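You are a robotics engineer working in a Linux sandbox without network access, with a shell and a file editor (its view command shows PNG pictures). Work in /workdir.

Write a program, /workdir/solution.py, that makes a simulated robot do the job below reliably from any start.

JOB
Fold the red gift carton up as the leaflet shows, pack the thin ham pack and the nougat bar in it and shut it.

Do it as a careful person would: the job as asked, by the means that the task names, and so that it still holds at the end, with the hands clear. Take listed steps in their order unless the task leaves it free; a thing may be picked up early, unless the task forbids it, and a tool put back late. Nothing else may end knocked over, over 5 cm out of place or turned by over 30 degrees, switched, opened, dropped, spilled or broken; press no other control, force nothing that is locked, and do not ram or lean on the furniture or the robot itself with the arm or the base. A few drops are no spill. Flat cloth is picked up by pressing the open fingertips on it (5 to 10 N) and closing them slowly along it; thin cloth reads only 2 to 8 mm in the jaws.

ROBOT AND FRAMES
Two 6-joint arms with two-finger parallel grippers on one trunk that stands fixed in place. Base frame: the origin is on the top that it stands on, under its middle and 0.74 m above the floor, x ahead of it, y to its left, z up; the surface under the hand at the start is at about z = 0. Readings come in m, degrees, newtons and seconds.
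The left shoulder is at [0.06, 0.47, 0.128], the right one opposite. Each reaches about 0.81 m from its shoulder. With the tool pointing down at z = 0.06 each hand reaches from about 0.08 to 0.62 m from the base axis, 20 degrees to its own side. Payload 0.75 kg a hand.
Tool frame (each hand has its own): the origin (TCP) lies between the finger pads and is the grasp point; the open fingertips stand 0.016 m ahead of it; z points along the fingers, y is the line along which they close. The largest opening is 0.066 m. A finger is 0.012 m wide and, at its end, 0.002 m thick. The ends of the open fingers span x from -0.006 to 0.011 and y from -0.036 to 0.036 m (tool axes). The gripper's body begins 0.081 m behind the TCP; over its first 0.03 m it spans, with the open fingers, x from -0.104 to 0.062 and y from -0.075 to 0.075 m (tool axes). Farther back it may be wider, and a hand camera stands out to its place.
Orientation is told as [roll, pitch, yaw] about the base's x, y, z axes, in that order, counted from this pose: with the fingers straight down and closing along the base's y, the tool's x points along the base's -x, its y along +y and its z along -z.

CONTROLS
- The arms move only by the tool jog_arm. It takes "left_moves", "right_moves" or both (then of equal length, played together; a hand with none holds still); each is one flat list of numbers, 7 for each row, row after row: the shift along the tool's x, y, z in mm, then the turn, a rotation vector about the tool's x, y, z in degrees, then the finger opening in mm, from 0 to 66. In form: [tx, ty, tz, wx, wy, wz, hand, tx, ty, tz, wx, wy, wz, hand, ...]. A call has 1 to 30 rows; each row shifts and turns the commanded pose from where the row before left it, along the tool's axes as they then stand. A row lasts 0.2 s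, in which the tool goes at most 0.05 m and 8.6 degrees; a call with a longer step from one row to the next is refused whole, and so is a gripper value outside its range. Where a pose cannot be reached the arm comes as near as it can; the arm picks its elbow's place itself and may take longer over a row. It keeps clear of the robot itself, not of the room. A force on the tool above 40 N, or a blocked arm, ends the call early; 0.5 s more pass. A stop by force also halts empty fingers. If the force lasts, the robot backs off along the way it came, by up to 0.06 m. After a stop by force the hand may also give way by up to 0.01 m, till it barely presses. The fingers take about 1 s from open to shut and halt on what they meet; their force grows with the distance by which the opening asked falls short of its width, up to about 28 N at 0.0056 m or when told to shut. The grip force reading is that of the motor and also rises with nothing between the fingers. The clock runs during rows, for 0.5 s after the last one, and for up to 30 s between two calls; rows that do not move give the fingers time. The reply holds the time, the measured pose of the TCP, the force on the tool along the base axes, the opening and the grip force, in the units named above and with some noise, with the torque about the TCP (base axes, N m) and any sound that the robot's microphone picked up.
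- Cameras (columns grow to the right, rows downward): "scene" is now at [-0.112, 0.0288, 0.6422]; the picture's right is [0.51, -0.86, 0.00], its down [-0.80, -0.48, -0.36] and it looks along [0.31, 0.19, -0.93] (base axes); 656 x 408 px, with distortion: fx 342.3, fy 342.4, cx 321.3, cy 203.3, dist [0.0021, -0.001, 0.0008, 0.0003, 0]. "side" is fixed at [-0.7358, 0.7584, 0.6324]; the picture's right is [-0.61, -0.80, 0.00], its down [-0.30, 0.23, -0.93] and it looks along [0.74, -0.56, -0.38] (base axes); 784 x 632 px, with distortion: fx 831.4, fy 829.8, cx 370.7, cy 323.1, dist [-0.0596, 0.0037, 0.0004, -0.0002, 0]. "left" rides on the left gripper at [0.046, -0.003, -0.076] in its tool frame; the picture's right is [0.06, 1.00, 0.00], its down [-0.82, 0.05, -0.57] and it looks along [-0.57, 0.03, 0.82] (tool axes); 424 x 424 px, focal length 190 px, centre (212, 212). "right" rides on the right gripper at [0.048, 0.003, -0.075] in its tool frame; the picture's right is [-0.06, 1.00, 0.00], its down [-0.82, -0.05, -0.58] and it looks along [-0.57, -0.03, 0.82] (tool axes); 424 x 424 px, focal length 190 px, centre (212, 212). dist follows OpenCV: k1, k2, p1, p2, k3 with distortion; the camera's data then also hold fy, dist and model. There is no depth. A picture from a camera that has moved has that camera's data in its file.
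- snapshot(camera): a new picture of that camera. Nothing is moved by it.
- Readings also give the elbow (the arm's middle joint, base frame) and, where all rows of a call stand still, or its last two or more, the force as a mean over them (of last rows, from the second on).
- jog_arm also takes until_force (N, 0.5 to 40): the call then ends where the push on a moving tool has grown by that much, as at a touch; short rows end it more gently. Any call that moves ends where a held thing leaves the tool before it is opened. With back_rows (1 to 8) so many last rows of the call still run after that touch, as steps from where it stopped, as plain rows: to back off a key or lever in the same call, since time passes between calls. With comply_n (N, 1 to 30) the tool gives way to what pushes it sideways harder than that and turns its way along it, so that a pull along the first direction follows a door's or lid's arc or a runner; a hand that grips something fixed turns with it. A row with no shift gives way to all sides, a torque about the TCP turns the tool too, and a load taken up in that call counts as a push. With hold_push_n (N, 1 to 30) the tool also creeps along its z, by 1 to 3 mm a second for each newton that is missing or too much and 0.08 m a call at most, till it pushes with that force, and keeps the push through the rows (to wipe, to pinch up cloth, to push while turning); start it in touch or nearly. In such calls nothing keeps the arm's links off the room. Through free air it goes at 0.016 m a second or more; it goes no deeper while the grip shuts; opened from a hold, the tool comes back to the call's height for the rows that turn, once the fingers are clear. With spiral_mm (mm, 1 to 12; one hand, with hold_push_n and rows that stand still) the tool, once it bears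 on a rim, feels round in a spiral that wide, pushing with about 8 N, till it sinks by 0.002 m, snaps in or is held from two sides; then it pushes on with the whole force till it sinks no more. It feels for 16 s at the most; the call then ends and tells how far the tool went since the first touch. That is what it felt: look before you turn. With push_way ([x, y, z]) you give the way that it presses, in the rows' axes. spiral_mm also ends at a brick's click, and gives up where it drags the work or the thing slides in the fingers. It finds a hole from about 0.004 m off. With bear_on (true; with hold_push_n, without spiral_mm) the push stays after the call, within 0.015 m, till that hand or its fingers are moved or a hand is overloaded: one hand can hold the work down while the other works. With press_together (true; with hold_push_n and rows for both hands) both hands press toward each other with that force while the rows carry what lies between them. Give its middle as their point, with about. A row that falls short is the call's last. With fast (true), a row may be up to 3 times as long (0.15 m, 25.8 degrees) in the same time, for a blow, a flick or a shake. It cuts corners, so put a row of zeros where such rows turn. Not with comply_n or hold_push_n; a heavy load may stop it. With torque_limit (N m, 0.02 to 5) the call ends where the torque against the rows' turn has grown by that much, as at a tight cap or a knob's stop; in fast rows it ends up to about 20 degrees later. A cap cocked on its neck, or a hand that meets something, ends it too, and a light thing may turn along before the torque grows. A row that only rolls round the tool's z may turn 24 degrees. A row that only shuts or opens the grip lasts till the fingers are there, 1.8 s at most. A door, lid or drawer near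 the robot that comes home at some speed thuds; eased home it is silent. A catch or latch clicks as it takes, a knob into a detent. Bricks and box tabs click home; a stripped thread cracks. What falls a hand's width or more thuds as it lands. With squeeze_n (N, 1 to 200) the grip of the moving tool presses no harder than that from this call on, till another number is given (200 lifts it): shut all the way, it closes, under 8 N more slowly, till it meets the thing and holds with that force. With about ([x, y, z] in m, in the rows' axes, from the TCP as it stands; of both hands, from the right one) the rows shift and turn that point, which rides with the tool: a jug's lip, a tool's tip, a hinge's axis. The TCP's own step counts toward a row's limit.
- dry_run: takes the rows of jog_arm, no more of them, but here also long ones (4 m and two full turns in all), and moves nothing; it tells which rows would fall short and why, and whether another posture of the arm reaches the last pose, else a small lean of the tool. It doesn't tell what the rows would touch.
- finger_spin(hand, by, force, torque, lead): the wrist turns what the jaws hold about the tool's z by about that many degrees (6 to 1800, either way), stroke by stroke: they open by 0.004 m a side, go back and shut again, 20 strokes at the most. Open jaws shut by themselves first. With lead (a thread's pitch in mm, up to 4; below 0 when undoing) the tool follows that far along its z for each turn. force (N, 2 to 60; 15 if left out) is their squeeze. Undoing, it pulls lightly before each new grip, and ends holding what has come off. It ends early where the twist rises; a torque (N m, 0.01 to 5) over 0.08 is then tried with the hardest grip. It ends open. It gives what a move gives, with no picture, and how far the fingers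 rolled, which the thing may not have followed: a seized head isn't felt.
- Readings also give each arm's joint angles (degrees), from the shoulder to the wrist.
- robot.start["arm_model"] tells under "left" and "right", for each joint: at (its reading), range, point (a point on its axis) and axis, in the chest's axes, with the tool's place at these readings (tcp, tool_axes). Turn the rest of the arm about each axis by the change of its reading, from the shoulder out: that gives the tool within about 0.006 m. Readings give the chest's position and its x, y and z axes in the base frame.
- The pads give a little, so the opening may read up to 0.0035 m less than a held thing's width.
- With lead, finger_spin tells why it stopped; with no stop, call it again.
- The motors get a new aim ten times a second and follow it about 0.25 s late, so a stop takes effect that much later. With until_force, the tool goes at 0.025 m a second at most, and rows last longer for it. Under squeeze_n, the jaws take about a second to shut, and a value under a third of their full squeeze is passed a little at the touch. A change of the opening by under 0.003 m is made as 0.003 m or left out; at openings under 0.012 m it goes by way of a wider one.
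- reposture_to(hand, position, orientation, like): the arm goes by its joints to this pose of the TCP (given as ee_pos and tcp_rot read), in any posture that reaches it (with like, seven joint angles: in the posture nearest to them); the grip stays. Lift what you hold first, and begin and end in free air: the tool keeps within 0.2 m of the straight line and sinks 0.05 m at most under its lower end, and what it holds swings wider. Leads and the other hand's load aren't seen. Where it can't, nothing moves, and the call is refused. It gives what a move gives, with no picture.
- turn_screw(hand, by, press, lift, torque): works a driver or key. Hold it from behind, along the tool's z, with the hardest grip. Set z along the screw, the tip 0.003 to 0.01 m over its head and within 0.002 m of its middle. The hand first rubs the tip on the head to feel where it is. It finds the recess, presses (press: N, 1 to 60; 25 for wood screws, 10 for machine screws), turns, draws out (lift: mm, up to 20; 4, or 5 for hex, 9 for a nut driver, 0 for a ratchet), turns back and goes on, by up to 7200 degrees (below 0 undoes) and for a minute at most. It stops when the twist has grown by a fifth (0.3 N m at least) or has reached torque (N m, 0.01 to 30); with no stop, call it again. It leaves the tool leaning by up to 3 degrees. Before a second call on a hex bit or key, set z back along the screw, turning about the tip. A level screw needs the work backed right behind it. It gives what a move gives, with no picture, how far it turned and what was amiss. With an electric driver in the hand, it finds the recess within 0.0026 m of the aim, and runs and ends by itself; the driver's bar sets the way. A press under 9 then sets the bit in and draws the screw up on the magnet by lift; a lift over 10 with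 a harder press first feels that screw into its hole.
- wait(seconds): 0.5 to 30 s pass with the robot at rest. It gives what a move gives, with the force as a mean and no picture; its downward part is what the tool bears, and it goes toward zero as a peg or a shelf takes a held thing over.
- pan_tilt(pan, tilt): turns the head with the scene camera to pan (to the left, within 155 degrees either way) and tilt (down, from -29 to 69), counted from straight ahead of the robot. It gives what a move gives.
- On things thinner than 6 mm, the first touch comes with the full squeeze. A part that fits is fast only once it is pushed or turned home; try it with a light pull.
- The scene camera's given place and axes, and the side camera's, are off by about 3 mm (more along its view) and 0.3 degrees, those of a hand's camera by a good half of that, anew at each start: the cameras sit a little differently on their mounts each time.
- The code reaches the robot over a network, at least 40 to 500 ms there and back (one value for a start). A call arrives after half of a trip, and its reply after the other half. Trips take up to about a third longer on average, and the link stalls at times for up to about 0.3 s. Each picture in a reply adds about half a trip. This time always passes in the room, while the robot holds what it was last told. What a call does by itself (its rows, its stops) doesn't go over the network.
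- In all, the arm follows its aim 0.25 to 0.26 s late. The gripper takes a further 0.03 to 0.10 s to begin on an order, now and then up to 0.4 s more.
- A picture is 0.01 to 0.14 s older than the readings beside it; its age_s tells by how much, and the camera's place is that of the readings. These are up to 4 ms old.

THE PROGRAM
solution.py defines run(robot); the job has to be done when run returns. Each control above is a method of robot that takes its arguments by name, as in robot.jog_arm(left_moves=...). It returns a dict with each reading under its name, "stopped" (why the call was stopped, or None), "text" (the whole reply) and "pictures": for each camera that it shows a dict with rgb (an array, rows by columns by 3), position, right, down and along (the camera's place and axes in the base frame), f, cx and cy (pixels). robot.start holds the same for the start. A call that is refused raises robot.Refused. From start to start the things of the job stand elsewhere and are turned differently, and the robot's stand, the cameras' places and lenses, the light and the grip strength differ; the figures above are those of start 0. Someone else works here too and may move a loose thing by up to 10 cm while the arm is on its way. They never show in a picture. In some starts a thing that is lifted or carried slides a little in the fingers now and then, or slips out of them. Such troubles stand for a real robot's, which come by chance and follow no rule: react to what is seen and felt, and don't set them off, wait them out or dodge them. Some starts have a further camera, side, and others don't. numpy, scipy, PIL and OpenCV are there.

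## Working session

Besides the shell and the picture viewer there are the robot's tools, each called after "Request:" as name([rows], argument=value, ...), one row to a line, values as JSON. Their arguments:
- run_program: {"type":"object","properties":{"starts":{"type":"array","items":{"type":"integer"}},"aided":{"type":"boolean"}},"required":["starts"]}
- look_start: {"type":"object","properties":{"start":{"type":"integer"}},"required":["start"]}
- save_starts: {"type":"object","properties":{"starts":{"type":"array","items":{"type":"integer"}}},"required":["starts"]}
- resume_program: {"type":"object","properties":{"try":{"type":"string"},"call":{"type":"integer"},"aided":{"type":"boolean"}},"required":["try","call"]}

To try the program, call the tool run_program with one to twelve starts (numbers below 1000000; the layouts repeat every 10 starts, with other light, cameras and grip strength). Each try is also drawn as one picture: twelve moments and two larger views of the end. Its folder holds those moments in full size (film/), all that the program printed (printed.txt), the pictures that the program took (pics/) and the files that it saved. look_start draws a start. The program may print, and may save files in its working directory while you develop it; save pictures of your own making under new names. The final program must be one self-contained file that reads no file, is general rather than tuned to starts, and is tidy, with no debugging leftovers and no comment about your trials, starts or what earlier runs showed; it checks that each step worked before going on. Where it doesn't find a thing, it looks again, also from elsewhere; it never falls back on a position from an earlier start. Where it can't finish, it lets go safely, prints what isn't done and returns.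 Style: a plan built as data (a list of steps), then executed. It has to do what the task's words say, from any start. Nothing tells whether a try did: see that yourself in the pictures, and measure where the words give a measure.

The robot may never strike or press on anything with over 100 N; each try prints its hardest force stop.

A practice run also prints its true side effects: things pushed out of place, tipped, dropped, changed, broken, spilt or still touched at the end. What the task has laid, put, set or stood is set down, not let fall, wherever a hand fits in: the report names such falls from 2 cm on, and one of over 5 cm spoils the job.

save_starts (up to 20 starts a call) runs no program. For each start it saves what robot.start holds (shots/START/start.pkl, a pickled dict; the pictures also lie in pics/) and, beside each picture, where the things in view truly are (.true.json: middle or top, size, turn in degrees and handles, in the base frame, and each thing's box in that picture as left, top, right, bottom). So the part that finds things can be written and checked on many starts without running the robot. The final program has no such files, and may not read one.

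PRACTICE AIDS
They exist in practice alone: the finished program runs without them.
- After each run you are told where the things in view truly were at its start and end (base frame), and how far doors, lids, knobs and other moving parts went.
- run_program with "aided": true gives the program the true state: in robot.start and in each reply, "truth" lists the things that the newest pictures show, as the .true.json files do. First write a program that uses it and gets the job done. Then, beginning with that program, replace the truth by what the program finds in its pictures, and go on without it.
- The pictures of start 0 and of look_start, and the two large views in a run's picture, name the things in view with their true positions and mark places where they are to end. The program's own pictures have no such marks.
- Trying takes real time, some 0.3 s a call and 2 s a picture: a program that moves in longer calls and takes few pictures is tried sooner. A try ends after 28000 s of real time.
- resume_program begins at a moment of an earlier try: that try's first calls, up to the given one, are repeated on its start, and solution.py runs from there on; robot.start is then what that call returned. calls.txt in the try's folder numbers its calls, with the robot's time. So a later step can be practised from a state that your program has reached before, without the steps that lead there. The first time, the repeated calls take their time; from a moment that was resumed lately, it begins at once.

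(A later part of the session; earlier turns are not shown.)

```bash
cd /workdir && cat src/b_vision.py
```

```text
# ---------------------------------------------------------------- pictures

TABLE_COLOUR, SHADED_CARD = (100, 76, 56), (60, 22, 22)
TABLE_RATIO, CARD_RATIO = 1.32, 2.4         # of red to green
CARD_REDNESS, GREY_REDNESS = 0.27, 0.065
BURNT = 247


def contrast(first, second):
    return (first - second) / (first + second + 10)


def tones(rgb):
    """Brightness, redness and yellowness, weighted so that each tells about as much."""
    red, green, blue = np.moveaxis(rgb, -1, 0)
    return np.dstack([0.3 * green, 200 * contrast(red, green), 180 * contrast(green, blue)])


class Picture:
    """A picture, balanced on the table's colour, with the place of its camera."""

    def __init__(self, data, gains=(1, 1, 1)):
        self.position = 1000 * np.array(data["position"])
        self.axes = Rotation.from_matrix(np.column_stack([data[k] for k in ("right", "down", "along")])).as_matrix()
        self.focal = np.array([data["f"], data.get("fy", data["f"])])
        self.centre = np.array([data["cx"], data["cy"]])
        self.distortion = data.get("dist", np.zeros(5))
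        self.raw = cv2.GaussianBlur(data["rgb"].astype(np.float32), (0, 0), 0.7)
        rgb = self.raw * np.float32(gains)
        red, green, blue = np.moveaxis(rgb, -1, 0)
        burnt, redness = self.raw[..., 0] > BURNT, contrast(red, green)
        wood = (redness > 0.07) & (redness < 0.22) & (green > 50) & ~burnt
        if wood.mean() > 0.02:
            red *= TABLE_RATIO / np.median(red[wood] / green[wood])
        # Where red is burnt out, card still differs from the table in being less yellow.
        cardlike = np.clip((blue / (green + 1) - 0.77) / 0.05, 0, 1) * (self.raw[..., 1] < 215)
        red[burnt] = np.maximum(red, green * (TABLE_RATIO + cardlike * (CARD_RATIO - TABLE_RATIO)))[burnt]
        redness = contrast(red, green)
        self.excess = red - TABLE_RATIO * green
        self.tones = tones(rgb)
        self.card = (redness > CARD_REDNESS).astype(np.float32)
        self.wood = ((redness > GREY_REDNESS) | burnt) * (1 - self.card)
        self.clear = np.maximum(self.wood, (green > 140) * (1 - self.card))

    def moved(self, shift, twist, pivot):
        """The same picture with its camera turned about a point and shifted."""
        picture, rotation = copy(self), turn(*twist)
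        picture.position = pivot + rotation @ (self.position - pivot) + shift
        picture.axes = rotation @ self.axes
        return picture

    def project(self, points):
        seen = (points - self.position) @ self.axes
        x, y = np.moveaxis(np.clip(seen[..., :2] / np.maximum(seen[..., 2:], 5), -8, 8), -1, 0)
        k1, k2, p1, p2, k3 = self.distortion
        r = np.minimum(x * x + y * y, 3)
        gain = 1 + r * (k1 + r * (k2 + r * k3))
        return self.centre + self.focal * np.stack([x * gain + 2 * p1 * x * y + p2 * (r + 2 * x * x),
                                                    y * gain + 2 * p2 * x * y + p1 * (r + 2 * y * y)], -1)

    def from_above(self, layer, middle, yaw, half, step):
        """A layer of the picture as it lies on a level plane round `middle`."""
        grid = np.meshgrid(np.arange(-half[0], half[0] + 0.01, step), np.arange(-half[1], half[1] + 0.01, step), [0.0])
        pixels = self.project(np.stack(grid, -1)[:, :, 0] @ turn(z=yaw).T + middle)
        return sample(layer, pixels)


def sample(layer, pixels):
    return cv2.remap(layer, pixels.astype(np.float32), None, cv2.INTER_LINEAR)


def colour_gains(data):
    """The gains for red, green and blue that give the table its usual colour in a camera's pictures."""
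    picture = Picture(data)
    colours = picture.from_above(picture.raw, (325, 0, 0), 0, (135, 600), 6).reshape(-1, 3)
    colours = colours[colours[:, 1] > 10]
    if len(colours) > 100:
        colours = colours[(colours[:, 0] > 0.6 * np.percentile(colours[:, 0], 75)) & (colours[:, 0] < BURNT)]
    if len(colours) < 100:
        return np.ones(3)
    ratios = colours[:, 0] / colours[:, 1]
    colour = np.median(colours[np.abs(ratios / np.percentile(ratios, 25) - 1.04) < 0.1], 0)
    balance = np.clip(np.divide(TABLE_COLOUR, colour) * colour[1] / TABLE_COLOUR[1], 0.7, 1.4)
    return balance * np.clip(colour[1], 70, 115) / colour[1]


def overlap(image, template):
    return cv2.matchTemplate(image, template, cv2.TM_CCORR)


def likeness(image, template):
    """Correlation with the template, marked down where the pattern is much fainter."""
    strength = cv2.matchTemplate(image, template, cv2.TM_CCOEFF) / np.sum((template - template.mean((0, 1))) ** 2)
    return cv2.matchTemplate(image, template, cv2.TM_CCOEFF_NORMED) * np.clip(strength / 0.6, 0, 1)


def search(picture, layer, template, step, middle, reach, yaws, match):
    """Score and place (x, y, yaw) of the best match of a template seen from above.

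    `reach` is one figure, or one for along the template and one for across it.
    """
    reach = step * np.ceil(np.divide(reach, step))
    half = reach + step * (np.array(template.shape[1::-1]) - 1) / 2
    best = (-np.inf, None)
    for yaw in yaws:
        _, score, _, peak = cv2.minMaxLoc(match(picture.from_above(layer, middle, yaw, half, step), template))
        if score > best[0]:
            spot = middle[:2] + turn(z=yaw)[:2, :2] @ (step * np.array(peak) - reach)
            best = score, np.array([*spot, wrap(yaw)])
    return best


# ---------------------------------------------------------------- the carton

CARD = 3.0
MIDDLE = np.array([0.0, 45.0, 0.0])     # of the flat blank


def lay_out_panels():
    """Each panel's parent, a point and the axis of its hinge, and its outline on the flat blank."""
    def whole(half):
        return half + [(-x, y) for x, y in reversed(half)]

    panels = {
        "floor": (None, (0, 43.5), (-1, 0), whole([(85.6, -43.5), (85.6, 43.5)])),
        "front": ("floor", (0, -43.5), (-1, 0),
                  whole([(3, -86), (8.5, -90), (11, -96.4), (82.3, -96.4), (82.3, -43.5)])),
        "back": (None, (0, 43.5), (1, 0), whole([(82.3, 43.5), (82.3, 96.5)])),
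        "lid": ("back", (0, 96.5), (1, 0), whole([(74.3, 96.5), (74.3, 180.3)])),
        "tuck": ("lid", (0, 180.3), (1, 0),
                 whole([(69.8, 180.3), (69.8, 206), (68.2, 213), (64.5, 219.5), (57, 225.5), (45, 228)])),
    }
    ear = [(82.3, 47), (118, 47), (122.2, 52), (122.2, 78.5), (97, 93.8), (82.3, 95)]
    wing = [(74.3, 99), (82.8, 101), (90.8, 104.5), (98.5, 110.5), (108.5, 120.8), (118.5, 135.5),
            (118.3, 158.8), (74.3, 174.5)]
    for hand, side in SIDE.items():
        for name, parent, outline in (
                ("front ear", "front", [(x, -y) for x, y in ear]), ("back ear", "back", ear), ("wing", "lid", wing),
                ("outer wall", "floor", [(85.6, -45), (138.7, -45), (138.7, 45), (85.6, 45)]),
                ("wall top", f"{hand} outer wall", [(138.7, -41), (145.5, -41), (145.5, 41), (138.7, 41)]),
                ("inner wall", f"{hand} wall top", [(145.5, -41), (196.8, -37.8), (196.8, 37.8), (145.5, 41)])):
            panels[f"{hand} {name}"] = (parent, (side * outline[0][0], 0), (0, -side),
                                        [(side * x, y) for x, y in outline])
    return panels


PANELS = lay_out_panels()
PLACE = ("x", "y", "yaw")
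SPREADS = {"x": 6, "y": 6, "yaw": 3, "front": 2, "back": 4, "lid": 8, "tuck": 8, "left wing": 5, "right wing": 5}
FAIR_FIT, GOOD_FIT = 0.6, 0.75
CAMERA = ("shift x", "shift y", "shift z", "twist x", "twist y", "twist z")


def flat_blank(place):
    """A shape: the carton's place, the angle at each panel's hinge, and a correction of the camera."""
    return {**dict.fromkeys((*PANELS, *CAMERA), 0.0), **dict(zip(PLACE, place))}


def place_of(shape):
    return np.array([shape[key] for key in PLACE])


def rim(outline):
    """Points along an outline, each with a second one a millimetre farther out."""
    corners = np.array(outline, float)
    edges = np.roll(corners, -1, 0) - corners
    sense = np.sign(np.sum(corners[:, 0] * edges[:, 1] - corners[:, 1] * edges[:, 0]))
    points = []
    for corner, edge in zip(corners, edges):
        length = np.linalg.norm(edge)
        count, along = int(length / 5) + 1, edge / length
        for share in (np.arange(count) + 0.5) / count:
            points.append(corner + share * edge + [[0, 0], [sense * along[1], -sense * along[0]], along])
    return np.array(points)


RIMS = {name: rim(panel[3]) for name, panel in PANELS.items()}


def faces(shape, picture, outlines):
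    """Where the given points of each panel lie, on the face that looks toward the camera."""
    poses, found = {None: (turn(z=shape["yaw"]), np.array([shape["x"], shape["y"], 0.0]))}, []
    for name, (parent, point, axis, _) in PANELS.items():
        rotation, origin = poses[parent]
        hinge, pivot = turn(axis[0] * shape[name], axis[1] * shape[name]), np.array([*point, CARD / 2])
        rotation, origin = poses[name] = rotation @ hinge, origin + rotation @ (pivot - hinge @ pivot)
        upper = rotation[:, 2] @ (picture.position - origin) > CARD / 2
        found.append(outlines[name] @ rotation[:, :2].T + origin + rotation[:, 2] * CARD * upper)
    return found


def silhouette(shape, picture, scale=1):
    mask = np.zeros(np.multiply(picture.card.shape, scale), np.uint8)
    for face in faces(shape, picture, {name: np.array(panel[3]) for name, panel in PANELS.items()}):
        cv2.fillPoly(mask, [np.round(8 * scale * picture.project(face)).astype(np.int32)], 1, shift=3)
    return mask


def agreement(shape, picture):
    """Card less bare table within the shape's silhouette, in square millimetres."""
    pixel = np.linalg.norm(picture.position - [shape["x"], shape["y"], 0]) / picture.focal[0]
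    return pixel ** 2 * np.sum(silhouette(shape, picture) * (picture.card - picture.clear))


def corrected(picture, shape):
    change = np.array([shape[key] for key in CAMERA])
    return picture.moved(change[:3], change[3:], picture.position)


def find_edges(shape, picture, reach):
    """For the rim points on the silhouette: index, normal, and the nearest edge of red card.

    Also gives how many of them aren't hidden by a hand.
    """
    picture = corrected(picture, shape)
    points = np.concatenate(faces(shape, picture, RIMS))
    at, outward, along = np.moveaxis(picture.project(points), 1, 0)
    normal = (along - at) @ [[0, -1], [1, 0]]
    normal /= np.linalg.norm(normal, axis=1, keepdims=True) + 1e-9
    normal *= np.sign(np.sum(normal * (outward - at), 1, keepdims=True))
    scale = 4
    inside = sample(silhouette(shape, picture, scale).astype(np.float32),
                    scale * (at[:, None] + normal[:, None] * np.array([-3, -1.5, 0.6, 2, 4])[:, None]))
    chosen = np.flatnonzero((inside[:, :2].min(1) > 0.5) & (inside[:, 2:].max(1) < 0.5))
    if len(chosen) == 0:
        return chosen, normal[chosen], at[chosen], 0
    at, normal = at[chosen], normal[chosen]
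    steps = np.arange(-reach, reach + 0.1, 0.5)

    def profile(layer, shift):
        return sample(layer, at[:, None] + normal[:, None] * (steps[:, None] + shift))

    fall = profile(picture.excess, -1) - profile(picture.excess, 1)
    likely = fall * (profile(picture.card, -2) > 0.5) * (profile(picture.clear, 3) + profile(picture.clear, 4) > 1)
    likely[:, 1:-1] *= fall[:, 1:-1] >= np.maximum(fall[:, :-2], fall[:, 2:])
    peak = np.argmax((likely * np.exp(-(steps / reach / 1.5) ** 2))[:, 1:-1], 1) + 1
    rows = np.arange(len(peak))
    before, top, after = (fall[rows, peak + i] for i in (-1, 0, 1))
    good = likely[rows, peak] > 6
    offset = steps[peak] + 0.25 * (before - after) / np.minimum(before - 2 * top + after, -1e-6)
    known = picture.card + picture.clear
    in_view = np.minimum(profile(known, -2), profile(known, 4))[:, len(steps) // 2] > 0.9
    return chosen[good], normal[good], (at + normal * offset[:, None])[good], np.sum(in_view | good)


def fit(shape, pictures, spreads, reaches=(7, 4, 2.5, 2)):
    """Fit the figures named in `spreads` to the carton's outline.

    Gives the new shape, the number of rim points that lie on an edge, and their share
    of those in view.
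    """
    def changed(steps):
        return {**shape, **{key: shape[key] + step * spreads[key] for key, step in zip(spreads, steps)}}

    def misses(steps):
        trial, found = changed(steps), []
        for picture, (chosen, normal, edge, _) in zip(pictures, edges):
            picture = corrected(picture, trial)
            points = np.concatenate(faces(trial, picture, RIMS))[chosen, 0]
            found.append(np.sum((picture.project(points) - edge) * normal, 1))
        return np.concatenate(found)

    steps = np.zeros(len(spreads))
    for reach in reaches:
        edges = [find_edges(changed(steps), picture, reach) for picture in pictures]
        for _ in range(3):
            miss = misses(steps)
            slopes = np.array([(misses(steps + 0.01 * unit) - miss) / 0.01 for unit in np.eye(len(steps))])
            weighted = slopes / (1 + (4 * miss / reach) ** 2)
            steps -= np.linalg.solve(weighted @ slopes.T + np.eye(len(steps)), weighted @ miss + steps)
    on_edge = np.sum(np.abs(misses(steps)) < 1)
    return changed(steps), on_edge, on_edge / max(1, sum(edge[3] for edge in edges))


def fit_carton(shape, pictures, loose):
    """How well the carton fits near `shape`, and its shape; each hinge in `loose` may be at any of its angles."""
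    for hinge, angles in loose.items():
        angle = max(angles, key=lambda angle: sum(agreement({**shape, hinge: angle}, p) for p in pictures)
                    - 2 * abs(angle - shape[hinge]))
        shape = {**shape, hinge: angle}
    shape, points, share = fit(shape, pictures, {**SPREADS, **dict.fromkeys(loose, 8)})
    return share * (points > 45), shape


def find_carton(shape, picture, reach, turning, step=5.0):
    """The shape shifted by up to `reach` and turned by up to `turning` to where it fits best."""
    middle, best = np.array([shape["x"], shape["y"], CARD]), (-np.inf, None)
    for yaw in shape["yaw"] + np.arange(-turning, turning + 1, 5):
        mask = silhouette({**shape, "yaw": yaw}, picture).astype(np.float32)
        template = picture.from_above(mask, middle, 0, (280, 280), step)
        score, spot = search(picture, picture.card - picture.clear, template, step, middle, reach, [0], overlap)
        if score > best[0]:
            best = score, {**shape, "x": spot[0], "y": spot[1], "yaw": wrap(yaw)}
    return best[1]


# ---------------------------------------------------------------- the goods

@dataclass(frozen=True)
class Goods:
    """A thing to pack: its size, and its top as coloured patches (x from, x to, y from, y to)."""
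    name: str
    size: tuple
    patches: tuple

    def template(self, step, ground):
        half = step * np.round((np.array(self.size[:2]) / 2 + 8) / step)
        x, y = np.meshgrid(np.arange(-half[0], half[0] + 0.01, step / 4), np.arange(-half[1], half[1] + 0.01, step / 4))
        image = np.full((*x.shape, 3), ground, np.float32)
        for (x0, x1, y0, y1), colour in self.patches:
            image[(x > x0) & (x < x1) & (y > y0) & (y < y1)] = colour
        return tones(cv2.GaussianBlur(image, (0, 0), 3)[::4, ::4])

    def find(self, picture, middle, reach, yaws, step, ground=TABLE_COLOUR):
        """Score and place of the best likeness round `middle`, a point at the height of its top."""
        return search(picture, picture.tones, self.template(step, ground), step, np.array(middle, float), reach, yaws,
                      likeness)


HAM = Goods("ham pack", (110, 38, 17), (((-55, 55, -18, 18), (135, 55, 55)), ((-53, 53, 12, 18), (195, 175, 150)),
                                        ((-24, 12, -14, 12), (55, 50, 45))))
NOUGAT = Goods("nougat bar", (115, 34, 16), (((-57, 57, -17, 17), (205, 195, 170)),
                                             ((-57, -27, -17, 17), (55, 100, 55)),
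                                             ((-18, 51, -9, 11), (175, 145, 125))))
```

Request:
run_program(starts=[164,165,166,167,168,169,170,171,172,173,174,175])

```text
start 164: the program ran to its end; ended at 1378 s after 563 calls; force stops 0; side effects: none; picture: runs/088_start164/film.png
truly, at the start (base frame, m): red gift carton middle [0.231, 0.181, 0.002], turned 82.0 degrees; thin ham pack middle [0.265, 0.525, 0.009], turned -87.0 degrees; red gift carton inside top [0.227, 0.181, 0.003], turned 82.0 degrees; nougat bar middle [0.285, -0.136, 0.008], turned -24.0 degrees; sealing ring middle [0.31, -0.49, 0.005], turned -90.0 degrees; barrel lid middle [0.31, -0.405, 0.014], turned -90.0 degrees; nozzle holder middle [0.312, -0.572, 0.016], turned -80.0 degrees; round nozzle middle [0.215, -0.437, 0.029], turned -90.0 degrees; star nozzle middle [0.215, -0.502, 0.029], turned -90.0 degrees; nozzle block middle [0.215, -0.532, 0.027], turned -90.0 degrees; flat nozzle middle [0.215, -0.567, 0.029], turned -90.0 degrees; red gift carton right inner wall middle [0.254, 0.351, 0.002], turned to -0.0 degrees (shut 90.0, open 0.0); red gift carton right wall top middle [0.25, 0.322, 0.002], turned to -0.0 degrees (shut 90.0, open 0.0); red gift carton right outer wall middle [0.246, 0.292, 0.002], turned to -0.0 degrees (shut 90.0, open 0.0); red gift carton right front ear middle [0.312, 0.272, 0.002], turned to -0.0 degrees (shut 90.0, open 0.0); red gift carton right back ear middle [0.177, 0.29, 0.002], turned to 0.0 degrees (shut 90.0, open 0.0)
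truly, at the end (base frame, m): red gift carton middle [0.307, -0.019, 0.002], turned -85.0 degrees; thin ham pack middle [0.31, -0.021, 0.012], turned 95.0 degrees; red gift carton inside top [0.311, -0.019, 0.003], turned -85.0 degrees; nougat bar middle [0.311, -0.017, 0.028], turned 95.0 degrees; barrel lid middle [0.31, -0.405, 0.014], turned -90.0 degrees; round nozzle middle [0.215, -0.437, 0.029], turned -90.0 degrees; sealing ring middle [0.31, -0.49, 0.005], turned -90.0 degrees; star nozzle middle [0.215, -0.502, 0.029], turned -90.0 degrees; nozzle block middle [0.215, -0.532, 0.027], turned -90.0 degrees; red gift carton right wall top middle [0.315, -0.102, 0.054], turned to 94.1 degrees (shut 90.0, open 0.0); nozzle holder middle [0.312, -0.572, 0.016], turned -80.0 degrees; red gift carton right outer wall middle [0.315, -0.105, 0.028], turned to 89.5 degrees (shut 90.0, open 0.0); flat nozzle middle [0.215, -0.567, 0.029], turned -90.0 degrees; red gift carton right front ear middle [0.29, -0.104, 0.027], turned to 89.3 degrees (shut 90.0, open 0.0); red gift carton right inner wall middle [0.315, -0.098, 0.028], turned to 85.1 degrees (shut 90.0, open 0.0); red gift carton right back ear middle [0.339, -0.099, 0.026], turned to 89.3 degrees (shut 90.0, open 0.0)
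truly, parts that move: red gift carton right inner wall turns from 90 (shut) to 0 (open) degrees: -0 at the start, -0 to 110 on the way, 85.1 at the end; red gift carton right wall top turns from 90 (shut) to 0 (open) degrees: -0 at the start, -0.1 to 95.2 on the way, 94.1 at the end; red gift carton right outer wall turns from 90 (shut) to 0 (open) degrees: -0 at the start, -0 to 90.5 on the way, 89.5 at the end; red gift carton right front ear turns from 90 (shut) to 0 (open) degrees: -0 at the start, -21.7 to 160.8 on the way, 89.3 at the end; red gift carton right back ear turns from 90 (shut) to 0 (open) degrees: 0 at the start, -1.1 to 156.2 on the way, 89.3 at the end; red gift carton front wall turns from 90 (shut) to 0 (open) degrees: 0 at the start, 0 to 144 on the way, 89 at the end; red gift carton right lid wing turns from 90 (shut) to 0 (open) degrees: 0 at the start, -0.1 to 160.9 on the way, 93.9 at the end; red gift carton back wall turns from 90 (shut) to 0 (open) degrees: -0 at the start, -0.1 to 91.5 on the way, 91.4 at the end
Attempt 1 to slide the blank between the arms failed: a move ended early (out of reach).
Attempt 1 to pack the nougat failed: a move ended early (stopped in row 8 (right hand): the held thing left the tool).
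The carton is folded, packed and shut.

start 165: the program ran to its end; ended at 1178 s after 467 calls; force stops 0; side effects: none; picture: runs/088_start165/film.png
truly, at the start (base frame, m): red gift carton middle [0.352, 0.146, 0.002], turned -37.0 degrees; thin ham pack middle [0.128, 0.218, 0.009], turned 68.0 degrees; red gift carton inside top [0.355, 0.149, 0.003], turned -37.0 degrees; nougat bar middle [0.291, -0.198, 0.008], turned 113.0 degrees; red gift carton right front ear middle [0.391, 0.03, 0.002], turned to -0.0 degrees (shut 90.0, open 0.0); red gift carton front wall middle [0.31, 0.09, 0.002], turned to 0.0 degrees (shut 90.0, open 0.0); red gift carton left lid wing middle [0.362, 0.312, 0.002], turned to 0.0 degrees (shut 90.0, open 0.0); red gift carton right outer wall middle [0.442, 0.077, 0.002], turned to -0.0 degrees (shut 90.0, open 0.0); red gift carton left back ear middle [0.314, 0.261, 0.002], turned to 0.0 degrees (shut 90.0, open 0.0); red gift carton right wall top middle [0.465, 0.059, 0.002], turned to -0.0 degrees (shut 90.0, open 0.0); red gift carton left front ear middle [0.231, 0.153, 0.002], turned to -0.0 degrees (shut 90.0, open 0.0); red gift carton right inner wall middle [0.488, 0.041, 0.002], turned to -0.0 degrees (shut 90.0, open 0.0); red gift carton lid middle [0.437, 0.256, 0.002], turned to -0.0 degrees (shut 90.0, open 0.0); red gift carton tuck flap middle [0.476, 0.307, 0.002], turned to -0.0 degrees (shut 90.0, open 0.0); red gift carton back wall middle [0.395, 0.201, 0.002], turned to -0.0 degrees (shut 90.0, open 0.0); red gift carton left outer wall middle [0.263, 0.214, 0.002], turned to -0.0 degrees (shut 90.0, open 0.0)
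truly, at the end (base frame, m): red gift carton middle [0.313, -0.017, 0.002], turned -85.0 degrees; thin ham pack middle [0.317, -0.021, 0.012], turned 95.0 degrees; red gift carton inside top [0.317, -0.017, 0.003], turned -85.0 degrees; nougat bar middle [0.317, -0.016, 0.028], turned 95.0 degrees; barrel lid middle [0.31, -0.505, 0.014], turned -90.0 degrees; red gift carton right wall top middle [0.321, -0.099, 0.054], turned to 94.1 degrees (shut 90.0, open 0.0); round nozzle middle [0.215, -0.537, 0.029], turned -90.0 degrees; red gift carton right outer wall middle [0.321, -0.103, 0.028], turned to 89.5 degrees (shut 90.0, open 0.0); red gift carton right front ear middle [0.295, -0.102, 0.027], turned to 89.3 degrees (shut 90.0, open 0.0); red gift carton right inner wall middle [0.32, -0.096, 0.028], turned to 85.1 degrees (shut 90.0, open 0.0); red gift carton right back ear middle [0.345, -0.097, 0.026], turned to 89.3 degrees (shut 90.0, open 0.0); red gift carton right lid wing middle [0.321, -0.09, 0.034], turned to 93.1 degrees (shut 90.0, open 0.0); red gift carton left wall top middle [0.306, 0.065, 0.054], turned to 93.8 degrees (shut 90.0, open 0.0); sealing ring middle [0.31, -0.59, 0.005], turned -90.0 degrees; red gift carton left outer wall middle [0.305, 0.069, 0.028], turned to 89.5 degrees (shut 90.0, open 0.0); red gift carton left back ear middle [0.33, 0.068, 0.026], turned to 89.3 degrees (shut 90.0, open 0.0)
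truly, parts that move: red gift carton right front ear turns from 90 (shut) to 0 (open) degrees: -0 at the start, -25.9 to 153.4 on the way, 89.3 at the end; red gift carton front wall turns from 90 (shut) to 0 (open) degrees: 0 at the start, 0 to 145.5 on the way, 89 at the end; red gift carton left lid wing turns from 90 (shut) to 0 (open) degrees: 0 at the start, -0.1 to 159 on the way, 92.7 at the end; red gift carton right outer wall turns from 90 (shut) to 0 (open) degrees: -0 at the start, -0 to 90.5 on the way, 89.5 at the end; red gift carton left back ear turns from 90 (shut) to 0 (open) degrees: 0 at the start, -3.8 to 156.8 on the way, 89.3 at the end; red gift carton right wall top turns from 90 (shut) to 0 (open) degrees: -0 at the start, -0.1 to 94.7 on the way, 94.1 at the end; red gift carton left front ear turns from 90 (shut) to 0 (open) degrees: -0 at the start, -25.9 to 158.2 on the way, 89.3 at the end; red gift carton right inner wall turns from 90 (shut) to 0 (open) degrees: -0 at the start, -0 to 110.2 on the way, 85.1 at the end
The carton is folded, packed and shut.

start 166: the program ran to its end; ended at 1247 s after 506 calls; force stops 0; side effects: none; picture: runs/088_start166/film.png
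truly, at the start (base frame, m): red gift carton middle [0.283, 0.251, 0.002], turned -109.0 degrees; thin ham pack middle [0.203, 0.546, 0.009], turned -33.0 degrees; red gift carton inside top [0.287, 0.249, 0.003], turned -109.0 degrees; nougat bar middle [0.314, -0.084, 0.008], turned -78.0 degrees; nozzle holder middle [0.312, -0.522, 0.016], turned -80.0 degrees; sealing ring middle [0.31, -0.44, 0.005], turned -90.0 degrees; barrel lid middle [0.31, -0.355, 0.014], turned -90.0 degrees; star nozzle middle [0.215, -0.452, 0.029], turned -90.0 degrees; flat nozzle middle [0.215, -0.517, 0.029], turned -90.0 degrees; nozzle block middle [0.215, -0.482, 0.027], turned -90.0 degrees; round nozzle middle [0.215, -0.387, 0.029], turned -90.0 degrees; red gift carton left inner wall middle [0.339, 0.413, 0.002], turned to -0.0 degrees (shut 90.0, open 0.0); red gift carton left wall top middle [0.329, 0.385, 0.002], turned to -0.0 degrees (shut 90.0, open 0.0); red gift carton left front ear middle [0.251, 0.368, 0.002], turned to -0.0 degrees (shut 90.0, open 0.0); red gift carton left outer wall middle [0.319, 0.357, 0.002], turned to -0.0 degrees (shut 90.0, open 0.0); red gift carton left back ear middle [0.38, 0.324, 0.002], turned to 0.0 degrees (shut 90.0, open 0.0)
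truly, at the end (base frame, m): red gift carton middle [0.31, -0.011, 0.002], turned -84.0 degrees; thin ham pack middle [0.313, -0.007, 0.012], turned -85.0 degrees; red gift carton inside top [0.314, -0.011, 0.003], turned -84.0 degrees; nougat bar middle [0.313, -0.013, 0.028], turned -85.0 degrees; barrel lid middle [0.31, -0.355, 0.014], turned -90.0 degrees; round nozzle middle [0.215, -0.387, 0.029], turned -90.0 degrees; sealing ring middle [0.31, -0.44, 0.005], turned -90.0 degrees; star nozzle middle [0.215, -0.452, 0.029], turned -90.0 degrees; nozzle block middle [0.215, -0.482, 0.027], turned -90.0 degrees; nozzle holder middle [0.312, -0.522, 0.016], turned -80.0 degrees; flat nozzle middle [0.215, -0.517, 0.029], turned -90.0 degrees; red gift carton right wall top middle [0.318, -0.094, 0.054], turned to 93.9 degrees (shut 90.0, open 0.0); red gift carton right outer wall middle [0.319, -0.097, 0.028], turned to 89.5 degrees (shut 90.0, open 0.0); red gift carton right front ear middle [0.293, -0.096, 0.027], turned to 89.3 degrees (shut 90.0, open 0.0); red gift carton right inner wall middle [0.318, -0.09, 0.028], turned to 85.3 degrees (shut 90.0, open 0.0); red gift carton right lid wing middle [0.319, -0.086, 0.034], turned to 89.0 degrees (shut 90.0, open 0.0)
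truly, parts that move: red gift carton left inner wall turns from 90 (shut) to 0 (open) degrees: -0 at the start, -0 to 109 on the way, 85.8 at the end; red gift carton left wall top turns from 90 (shut) to 0 (open) degrees: -0 at the start, -0 to 99 on the way, 93.4 at the end; red gift carton left front ear turns from 90 (shut) to 0 (open) degrees: -0 at the start, -24.4 to 157.1 on the way, 89.3 at the end; red gift carton left outer wall turns from 90 (shut) to 0 (open) degrees: -0 at the start, -0.2 to 90.6 on the way, 89.5 at the end; red gift carton left back ear turns from 90 (shut) to 0 (open) degrees: 0 at the start, -3.5 to 157.9 on the way, 89.3 at the end; red gift carton front wall turns from 90 (shut) to 0 (open) degrees: 0 at the start, 0 to 144.9 on the way, 89 at the end; red gift carton back wall turns from 90 (shut) to 0 (open) degrees: -0 at the start, -0 to 91.5 on the way, 91.5 at the end; red gift carton left lid wing turns from 90 (shut) to 0 (open) degrees: 0 at the start, -0.1 to 163 on the way, 91.8 at the end
Attempt 1 to lift the right end flap failed: the right wall top stands at -0 degrees.
Attempt 2 to lift the right end flap failed: the right wall top stands at 9 degrees.
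The carton is folded, packed and shut.

start 167: the program ran to its end; ended at 1196 s after 514 calls; force stops 0; side effects: none; picture: runs/088_start167/film.png
truly, at the start (base frame, m): red gift carton middle [0.333, 0.192, 0.002], turned -67.0 degrees; thin ham pack middle [0.123, 0.2, 0.009], turned -159.0 degrees; red gift carton inside top [0.336, 0.194, 0.003], turned -67.0 degrees; nougat bar middle [0.215, -0.08, 0.008], turned 19.0 degrees; barrel lid middle [0.31, -0.405, 0.014], turned -90.0 degrees; sealing ring middle [0.31, -0.49, 0.005], turned -90.0 degrees; nozzle holder middle [0.312, -0.572, 0.016], turned -80.0 degrees; round nozzle middle [0.215, -0.437, 0.029], turned -90.0 degrees; star nozzle middle [0.215, -0.502, 0.029], turned -90.0 degrees; nozzle block middle [0.215, -0.532, 0.027], turned -90.0 degrees; flat nozzle middle [0.215, -0.567, 0.029], turned -90.0 degrees; red gift carton left outer wall middle [0.288, 0.295, 0.002], turned to -0.0 degrees (shut 90.0, open 0.0); red gift carton left wall top middle [0.276, 0.323, 0.002], turned to -0.0 degrees (shut 90.0, open 0.0); red gift carton left inner wall middle [0.265, 0.35, 0.002], turned to -0.0 degrees (shut 90.0, open 0.0); red gift carton left back ear middle [0.355, 0.312, 0.002], turned to 0.0 degrees (shut 90.0, open 0.0); red gift carton left front ear middle [0.23, 0.258, 0.002], turned to -0.0 degrees (shut 90.0, open 0.0)
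truly, at the end (base frame, m): red gift carton middle [0.308, -0.014, 0.002], turned -88.0 degrees; thin ham pack middle [0.311, -0.021, 0.012], turned 92.0 degrees; red gift carton inside top [0.312, -0.014, 0.003], turned -88.0 degrees; nougat bar middle [0.314, -0.015, 0.028], turned 92.0 degrees; barrel lid middle [0.31, -0.405, 0.014], turned -90.0 degrees; round nozzle middle [0.215, -0.437, 0.029], turned -90.0 degrees; sealing ring middle [0.31, -0.49, 0.005], turned -90.0 degrees; star nozzle middle [0.215, -0.502, 0.029], turned -90.0 degrees; red gift carton right wall top middle [0.312, -0.097, 0.054], turned to 94.0 degrees (shut 90.0, open 0.0); nozzle block middle [0.215, -0.532, 0.027], turned -90.0 degrees; red gift carton right outer wall middle [0.312, -0.1, 0.028], turned to 89.5 degrees (shut 90.0, open 0.0); nozzle holder middle [0.312, -0.572, 0.016], turned -80.0 degrees; red gift carton right back ear middle [0.336, -0.096, 0.026], turned to 89.3 degrees (shut 90.0, open 0.0); red gift carton right front ear middle [0.286, -0.098, 0.027], turned to 89.3 degrees (shut 90.0, open 0.0); red gift carton right inner wall middle [0.311, -0.093, 0.028], turned to 85.3 degrees (shut 90.0, open 0.0); red gift carton right lid wing middle [0.313, -0.088, 0.034], turned to 91.9 degrees (shut 90.0, open 0.0)
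truly, parts that move: red gift carton left outer wall turns from 90 (shut) to 0 (open) degrees: -0 at the start, -0.2 to 90.6 on the way, 89.5 at the end; red gift carton left wall top turns from 90 (shut) to 0 (open) degrees: -0 at the start, -0 to 99.2 on the way, 93.6 at the end; red gift carton left inner wall turns from 90 (shut) to 0 (open) degrees: -0 at the start, -0 to 108 on the way, 85.7 at the end; red gift carton left back ear turns from 90 (shut) to 0 (open) degrees: 0 at the start, -4.2 to 157 on the way, 89.3 at the end; red gift carton left front ear turns from 90 (shut) to 0 (open) degrees: -0 at the start, -17.6 to 156.6 on the way, 89.3 at the end; red gift carton left lid wing turns from 90 (shut) to 0 (open) degrees: 0 at the start, 0 to 158.9 on the way, 92.4 at the end; red gift carton back wall turns from 90 (shut) to 0 (open) degrees: -0 at the start, -0 to 91.5 on the way, 91.4 at the end; red gift carton front wall turns from 90 (shut) to 0 (open) degrees: 0 at the start, 0 to 142.5 on the way, 89 at the end
Attempt 1 to put the ham pack aside failed: the ham pack isn't where it was.
Attempt 1 to pack the ham failed: a move ended early (stopped in row 7 (left hand): the held thing left the tool).
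The carton is folded, packed and shut.

start 168: the program ran to its end; ended at 1227 s after 494 calls; force stops 0; side effects: none; picture: runs/088_start168/film.png
truly, at the start (base frame, m): red gift carton middle [0.207, 0.173, 0.002], turned -80.0 degrees; thin ham pack middle [0.275, 0.418, 0.009], turned -148.0 degrees; red gift carton inside top [0.211, 0.174, 0.003], turned -80.0 degrees; nougat bar middle [0.198, -0.099, 0.008], turned 151.0 degrees; barrel lid middle [0.31, -0.505, 0.014], turned -90.0 degrees; sealing ring middle [0.31, -0.59, 0.005], turned -90.0 degrees; round nozzle middle [0.215, -0.537, 0.029], turned -90.0 degrees; red gift carton left lid wing middle [0.327, 0.29, 0.002], turned to 0.0 degrees (shut 90.0, open 0.0); star nozzle middle [0.215, -0.602, 0.029], turned -90.0 degrees; nozzle holder middle [0.312, -0.672, 0.016], turned -80.0 degrees; red gift carton left back ear middle [0.257, 0.285, 0.002], turned to 0.0 degrees (shut 90.0, open 0.0); nozzle block middle [0.215, -0.632, 0.027], turned -90.0 degrees; red gift carton left inner wall middle [0.177, 0.342, 0.002], turned to -0.0 degrees (shut 90.0, open 0.0); red gift carton left wall top middle [0.182, 0.313, 0.002], turned to -0.0 degrees (shut 90.0, open 0.0); flat nozzle middle [0.215, -0.667, 0.029], turned -90.0 degrees; red gift carton left outer wall middle [0.187, 0.284, 0.002], turned to -0.0 degrees (shut 90.0, open 0.0)
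truly, at the end (base frame, m): red gift carton middle [0.307, -0.01, 0.002], turned -88.0 degrees; thin ham pack middle [0.312, -0.016, 0.012], turned 91.0 degrees; red gift carton inside top [0.311, -0.01, 0.003], turned -88.0 degrees; nougat bar middle [0.311, -0.009, 0.028], turned 92.0 degrees; barrel lid middle [0.31, -0.505, 0.014], turned -90.0 degrees; round nozzle middle [0.215, -0.537, 0.029], turned -90.0 degrees; red gift carton right wall top middle [0.309, -0.092, 0.054], turned to 94.1 degrees (shut 90.0, open 0.0); red gift carton right outer wall middle [0.31, -0.096, 0.028], turned to 89.5 degrees (shut 90.0, open 0.0); red gift carton right back ear middle [0.334, -0.092, 0.026], turned to 89.3 degrees (shut 90.0, open 0.0); red gift carton right front ear middle [0.284, -0.093, 0.027], turned to 89.3 degrees (shut 90.0, open 0.0); red gift carton left wall top middle [0.304, 0.073, 0.054], turned to 93.2 degrees (shut 90.0, open 0.0); red gift carton right inner wall middle [0.309, -0.089, 0.028], turned to 85.1 degrees (shut 90.0, open 0.0); red gift carton right lid wing middle [0.311, -0.083, 0.034], turned to 94.3 degrees (shut 90.0, open 0.0); sealing ring middle [0.31, -0.59, 0.005], turned -90.0 degrees; red gift carton left outer wall middle [0.304, 0.076, 0.028], turned to 89.5 degrees (shut 90.0, open 0.0); red gift carton left back ear middle [0.329, 0.074, 0.026], turned to 89.3 degrees (shut 90.0, open 0.0)
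truly, parts that move: red gift carton left lid wing turns from 90 (shut) to 0 (open) degrees: 0 at the start, -0.1 to 162.2 on the way, 91.1 at the end; red gift carton left back ear turns from 90 (shut) to 0 (open) degrees: 0 at the start, -4.3 to 156.4 on the way, 89.3 at the end; red gift carton left inner wall turns from 90 (shut) to 0 (open) degrees: -0 at the start, -0 to 110.1 on the way, 86 at the end; red gift carton left wall top turns from 90 (shut) to 0 (open) degrees: -0 at the start, -0 to 99.4 on the way, 93.2 at the end; red gift carton left outer wall turns from 90 (shut) to 0 (open) degrees: -0 at the start, -0.2 to 90.5 on the way, 89.5 at the end; red gift carton lid turns from 90 (shut) to 0 (open) degrees: -0 at the start, -69.7 to 91.5 on the way, 91.5 at the end; red gift carton back wall turns from 90 (shut) to 0 (open) degrees: -0 at the start, -0 to 91.5 on the way, 91.4 at the end; red gift carton tuck flap turns from 90 (shut) to 0 (open) degrees: -0 at the start, -4.5 to 116.4 on the way, 88 at the end
Attempt 1 to pack the ham failed: a move ended early (stopped in row 2 (left hand): the held thing left the tool).
The carton is folded, packed and shut.

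start 169: the program ran to its end; ended at 1279 s after 515 calls; force stops 0; side effects: none; picture: runs/088_start169/film.png
truly, at the start (base frame, m): red gift carton middle [0.306, 0.18, 0.002], turned 121.0 degrees; thin ham pack middle [0.32, 0.498, 0.009], turned 95.0 degrees; red gift carton inside top [0.302, 0.178, 0.003], turned 121.0 degrees; nougat bar middle [0.31, -0.115, 0.008], turned -114.0 degrees; red gift carton left back ear middle [0.299, 0.059, 0.002], turned to 0.0 degrees (shut 90.0, open 0.0); red gift carton left lid wing middle [0.235, 0.029, 0.002], turned to 0.0 degrees (shut 90.0, open 0.0); red gift carton left wall top middle [0.379, 0.058, 0.002], turned to -0.0 degrees (shut 90.0, open 0.0); red gift carton left inner wall middle [0.394, 0.033, 0.002], turned to -0.0 degrees (shut 90.0, open 0.0); red gift carton left outer wall middle [0.364, 0.084, 0.002], turned to -0.0 degrees (shut 90.0, open 0.0); red gift carton lid middle [0.187, 0.109, 0.002], turned to -0.0 degrees (shut 90.0, open 0.0); red gift carton back wall middle [0.246, 0.144, 0.002], turned to -0.0 degrees (shut 90.0, open 0.0); red gift carton tuck flap middle [0.132, 0.076, 0.002], turned to -0.0 degrees (shut 90.0, open 0.0); red gift carton left front ear middle [0.416, 0.129, 0.002], turned to -0.0 degrees (shut 90.0, open 0.0); red gift carton front wall middle [0.366, 0.216, 0.002], turned to 0.0 degrees (shut 90.0, open 0.0); red gift carton right lid wing middle [0.139, 0.189, 0.002], turned to 0.0 degrees (shut 90.0, open 0.0); red gift carton right back ear middle [0.195, 0.232, 0.002], turned to 0.0 degrees (shut 90.0, open 0.0)
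truly, at the end (base frame, m): red gift carton middle [0.309, -0.014, 0.002], turned -88.0 degrees; thin ham pack middle [0.314, -0.019, 0.012], turned 92.0 degrees; red gift carton inside top [0.313, -0.014, 0.003], turned -88.0 degrees; nougat bar middle [0.313, -0.014, 0.028], turned -88.0 degrees; barrel lid middle [0.31, -0.405, 0.014], turned -90.0 degrees; round nozzle middle [0.215, -0.438, 0.029], turned -90.0 degrees; sealing ring middle [0.31, -0.49, 0.005], turned -90.0 degrees; star nozzle middle [0.215, -0.503, 0.029], turned -90.0 degrees; red gift carton right wall top middle [0.312, -0.097, 0.054], turned to 93.9 degrees (shut 90.0, open 0.0); nozzle block middle [0.215, -0.533, 0.027], turned -90.0 degrees; red gift carton right outer wall middle [0.312, -0.1, 0.028], turned to 89.5 degrees (shut 90.0, open 0.0); red gift carton right back ear middle [0.336, -0.096, 0.026], turned to 89.3 degrees (shut 90.0, open 0.0); red gift carton right front ear middle [0.287, -0.097, 0.027], turned to 89.3 degrees (shut 90.0, open 0.0); red gift carton right inner wall middle [0.312, -0.093, 0.028], turned to 85.3 degrees (shut 90.0, open 0.0); red gift carton right lid wing middle [0.313, -0.088, 0.034], turned to 91.7 degrees (shut 90.0, open 0.0); nozzle holder middle [0.312, -0.572, 0.016], turned -80.0 degrees
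truly, parts that move: red gift carton left back ear turns from 90 (shut) to 0 (open) degrees: 0 at the start, -4.4 to 156 on the way, 89.3 at the end; red gift carton left lid wing turns from 90 (shut) to 0 (open) degrees: 0 at the start, 0 to 162.4 on the way, 90.2 at the end; red gift carton left wall top turns from 90 (shut) to 0 (open) degrees: -0 at the start, -0.1 to 98.8 on the way, 93.8 at the end; red gift carton left inner wall turns from 90 (shut) to 0 (open) degrees: -0 at the start, -0 to 108.7 on the way, 85.4 at the end; red gift carton left outer wall turns from 90 (shut) to 0 (open) degrees: -0 at the start, -0.2 to 90.5 on the way, 89.5 at the end; red gift carton lid turns from 90 (shut) to 0 (open) degrees: -0 at the start, -71.3 to 91.5 on the way, 91.5 at the end; red gift carton back wall turns from 90 (shut) to 0 (open) degrees: -0 at the start, -0 to 91.5 on the way, 91.4 at the end; red gift carton tuck flap turns from 90 (shut) to 0 (open) degrees: -0 at the start, -3.3 to 115.3 on the way, 88 at the end
Attempt 1 to slide the blank between the arms failed: a move ended early (out of reach).
Attempt 1 to lift the right end flap failed: the right wall top stands at 10 degrees.
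The carton is folded, packed and shut.

start 170: the program ran to its end; ended at 1070 s after 449 calls; force stops 0; side effects: none; picture: runs/088_start170/film.png
truly, at the start (base frame, m): red gift carton middle [0.316, 0.006, 0.002], turned -80.0 degrees; thin ham pack middle [0.217, 0.285, 0.009], turned -9.0 degrees; red gift carton inside top [0.32, 0.006, 0.003], turned -80.0 degrees; nougat bar middle [0.104, -0.055, 0.008], turned 67.0 degrees; red gift carton right outer wall middle [0.336, -0.105, 0.002], turned to -0.0 degrees (shut 90.0, open 0.0); red gift carton right wall top middle [0.341, -0.135, 0.002], turned to -0.0 degrees (shut 90.0, open 0.0); red gift carton right back ear middle [0.401, -0.082, 0.002], turned to 0.0 degrees (shut 90.0, open 0.0); red gift carton right front ear middle [0.267, -0.106, 0.002], turned to -0.0 degrees (shut 90.0, open 0.0); red gift carton right inner wall middle [0.346, -0.163, 0.002], turned to -0.0 degrees (shut 90.0, open 0.0); red gift carton back wall middle [0.385, 0.018, 0.002], turned to -0.0 degrees (shut 90.0, open 0.0); red gift carton front wall middle [0.247, -0.007, 0.002], turned to 0.0 degrees (shut 90.0, open 0.0); red gift carton right lid wing middle [0.469, -0.062, 0.002], turned to 0.0 degrees (shut 90.0, open 0.0); red gift carton lid middle [0.452, 0.03, 0.002], turned to -0.0 degrees (shut 90.0, open 0.0); red gift carton left back ear middle [0.365, 0.117, 0.002], turned to 0.0 degrees (shut 90.0, open 0.0); red gift carton left outer wall middle [0.296, 0.116, 0.002], turned to -0.0 degrees (shut 90.0, open 0.0); red gift carton left front ear middle [0.231, 0.093, 0.002], turned to -0.0 degrees (shut 90.0, open 0.0)
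truly, at the end (base frame, m): red gift carton middle [0.304, 0.001, 0.002], turned -89.0 degrees; thin ham pack middle [0.307, 0.006, 0.012], turned -89.0 degrees; red gift carton inside top [0.308, 0.001, 0.003], turned -89.0 degrees; nougat bar middle [0.307, 0.003, 0.028], turned 90.0 degrees; barrel lid middle [0.31, -0.455, 0.014], turned -90.0 degrees; round nozzle middle [0.215, -0.488, 0.029], turned -90.0 degrees; sealing ring middle [0.31, -0.54, 0.005], turned -90.0 degrees; star nozzle middle [0.215, -0.553, 0.029], turned -90.0 degrees; red gift carton left wall top middle [0.303, 0.083, 0.054], turned to 94.0 degrees (shut 90.0, open 0.0); red gift carton right wall top middle [0.305, -0.082, 0.054], turned to 94.0 degrees (shut 90.0, open 0.0); red gift carton left outer wall middle [0.303, 0.087, 0.028], turned to 89.5 degrees (shut 90.0, open 0.0); red gift carton right outer wall middle [0.305, -0.085, 0.028], turned to 89.5 degrees (shut 90.0, open 0.0); red gift carton left back ear middle [0.327, 0.083, 0.026], turned to 89.3 degrees (shut 90.0, open 0.0); red gift carton left front ear middle [0.277, 0.083, 0.027], turned to 89.3 degrees (shut 90.0, open 0.0); red gift carton left inner wall middle [0.303, 0.08, 0.028], turned to 85.2 degrees (shut 90.0, open 0.0); red gift carton left lid wing middle [0.304, 0.075, 0.034], turned to 91.0 degrees (shut 90.0, open 0.0)
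truly, parts that move: red gift carton right outer wall turns from 90 (shut) to 0 (open) degrees: -0 at the start, -0 to 90.5 on the way, 89.5 at the end; red gift carton right wall top turns from 90 (shut) to 0 (open) degrees: -0 at the start, -0.1 to 95.1 on the way, 94 at the end; red gift carton right back ear turns from 90 (shut) to 0 (open) degrees: 0 at the start, -1.1 to 156.5 on the way, 89.3 at the end; red gift carton right front ear turns from 90 (shut) to 0 (open) degrees: -0 at the start, -20.5 to 155.1 on the way, 89.3 at the end; red gift carton right inner wall turns from 90 (shut) to 0 (open) degrees: -0 at the start, -0 to 109.6 on the way, 85.3 at the end; red gift carton back wall turns from 90 (shut) to 0 (open) degrees: -0 at the start, -0 to 91.5 on the way, 91.4 at the end; red gift carton front wall turns from 90 (shut) to 0 (open) degrees: 0 at the start, 0 to 143.5 on the way, 89 at the end; red gift carton right lid wing turns from 90 (shut) to 0 (open) degrees: 0 at the start, 0 to 162.3 on the way, 90.6 at the end
The carton is folded, packed and shut.

start 171: the program ran to its end; ended at 1162 s after 495 calls; force stops 0; side effects: none; picture: runs/088_start171/film.png
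truly, at the start (base frame, m): red gift carton middle [0.255, 0.159, 0.002], turned -147.0 degrees; thin ham pack middle [0.17, 0.354, 0.009], turned -167.0 degrees; red gift carton inside top [0.257, 0.156, 0.003], turned -147.0 degrees; nougat bar middle [0.089, -0.177, 0.008], turned 37.0 degrees; barrel lid middle [0.31, -0.405, 0.014], turned -90.0 degrees; sealing ring middle [0.31, -0.49, 0.005], turned -90.0 degrees; nozzle holder middle [0.312, -0.572, 0.016], turned -80.0 degrees; round nozzle middle [0.215, -0.437, 0.029], turned -90.0 degrees; star nozzle middle [0.215, -0.502, 0.029], turned -90.0 degrees; nozzle block middle [0.215, -0.532, 0.027], turned -90.0 degrees; flat nozzle middle [0.215, -0.567, 0.029], turned -90.0 degrees; red gift carton left front ear middle [0.301, 0.271, 0.002], turned to -0.0 degrees (shut 90.0, open 0.0); red gift carton left inner wall middle [0.398, 0.253, 0.002], turned to -0.0 degrees (shut 90.0, open 0.0); red gift carton left wall top middle [0.374, 0.237, 0.002], turned to -0.0 degrees (shut 90.0, open 0.0); red gift carton left outer wall middle [0.349, 0.221, 0.002], turned to -0.0 degrees (shut 90.0, open 0.0); gift box leaflet middle [0.6, 0.302, 0.133], turned -77.0 degrees
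truly, at the end (base frame, m): red gift carton middle [0.3, -0.019, 0.002], turned -83.0 degrees; thin ham pack middle [0.305, -0.023, 0.012], turned 97.0 degrees; red gift carton inside top [0.304, -0.018, 0.003], turned -83.0 degrees; nougat bar middle [0.304, -0.02, 0.028], turned 96.0 degrees; barrel lid middle [0.31, -0.405, 0.014], turned -90.0 degrees; round nozzle middle [0.215, -0.437, 0.029], turned -90.0 degrees; sealing ring middle [0.31, -0.49, 0.005], turned -90.0 degrees; star nozzle middle [0.215, -0.502, 0.029], turned -90.0 degrees; red gift carton right wall top middle [0.31, -0.101, 0.054], turned to 93.9 degrees (shut 90.0, open 0.0); nozzle block middle [0.215, -0.532, 0.027], turned -90.0 degrees; red gift carton right outer wall middle [0.311, -0.104, 0.028], turned to 89.5 degrees (shut 90.0, open 0.0); nozzle holder middle [0.312, -0.572, 0.016], turned -80.0 degrees; red gift carton right front ear middle [0.285, -0.104, 0.027], turned to 89.3 degrees (shut 90.0, open 0.0); red gift carton right inner wall middle [0.31, -0.097, 0.028], turned to 85.3 degrees (shut 90.0, open 0.0); flat nozzle middle [0.215, -0.567, 0.029], turned -90.0 degrees; red gift carton right back ear middle [0.335, -0.098, 0.026], turned to 89.3 degrees (shut 90.0, open 0.0)
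truly, parts that move: red gift carton left front ear turns from 90 (shut) to 0 (open) degrees: -0 at the start, -19.5 to 154.2 on the way, 89.3 at the end; red gift carton left inner wall turns from 90 (shut) to 0 (open) degrees: -0 at the start, -0 to 100.8 on the way, 85.5 at the end; red gift carton left wall top turns from 90 (shut) to 0 (open) degrees: -0 at the start, -0.3 to 98.9 on the way, 93.7 at the end; red gift carton left outer wall turns from 90 (shut) to 0 (open) degrees: -0 at the start, -0.1 to 90.6 on the way, 89.5 at the end; red gift carton front wall turns from 90 (shut) to 0 (open) degrees: 0 at the start, 0 to 143.2 on the way, 89 at the end; red gift carton left back ear turns from 90 (shut) to 0 (open) degrees: 0 at the start, -4.4 to 157 on the way, 89.3 at the end; red gift carton right front ear turns from 90 (shut) to 0 (open) degrees: -0 at the start, -19.5 to 160.2 on the way, 89.3 at the end; red gift carton right outer wall turns from 90 (shut) to 0 (open) degrees: -0 at the start, -0.1 to 90.6 on the way, 89.5 at the end
Attempt 1 to lift the right end flap failed: the right wall top stands at 0 degrees.
The carton is folded, packed and shut.

start 172: the program ran to its end; ended at 1212 s after 468 calls; force stops 0; side effects: none; picture: runs/088_start172/film.png
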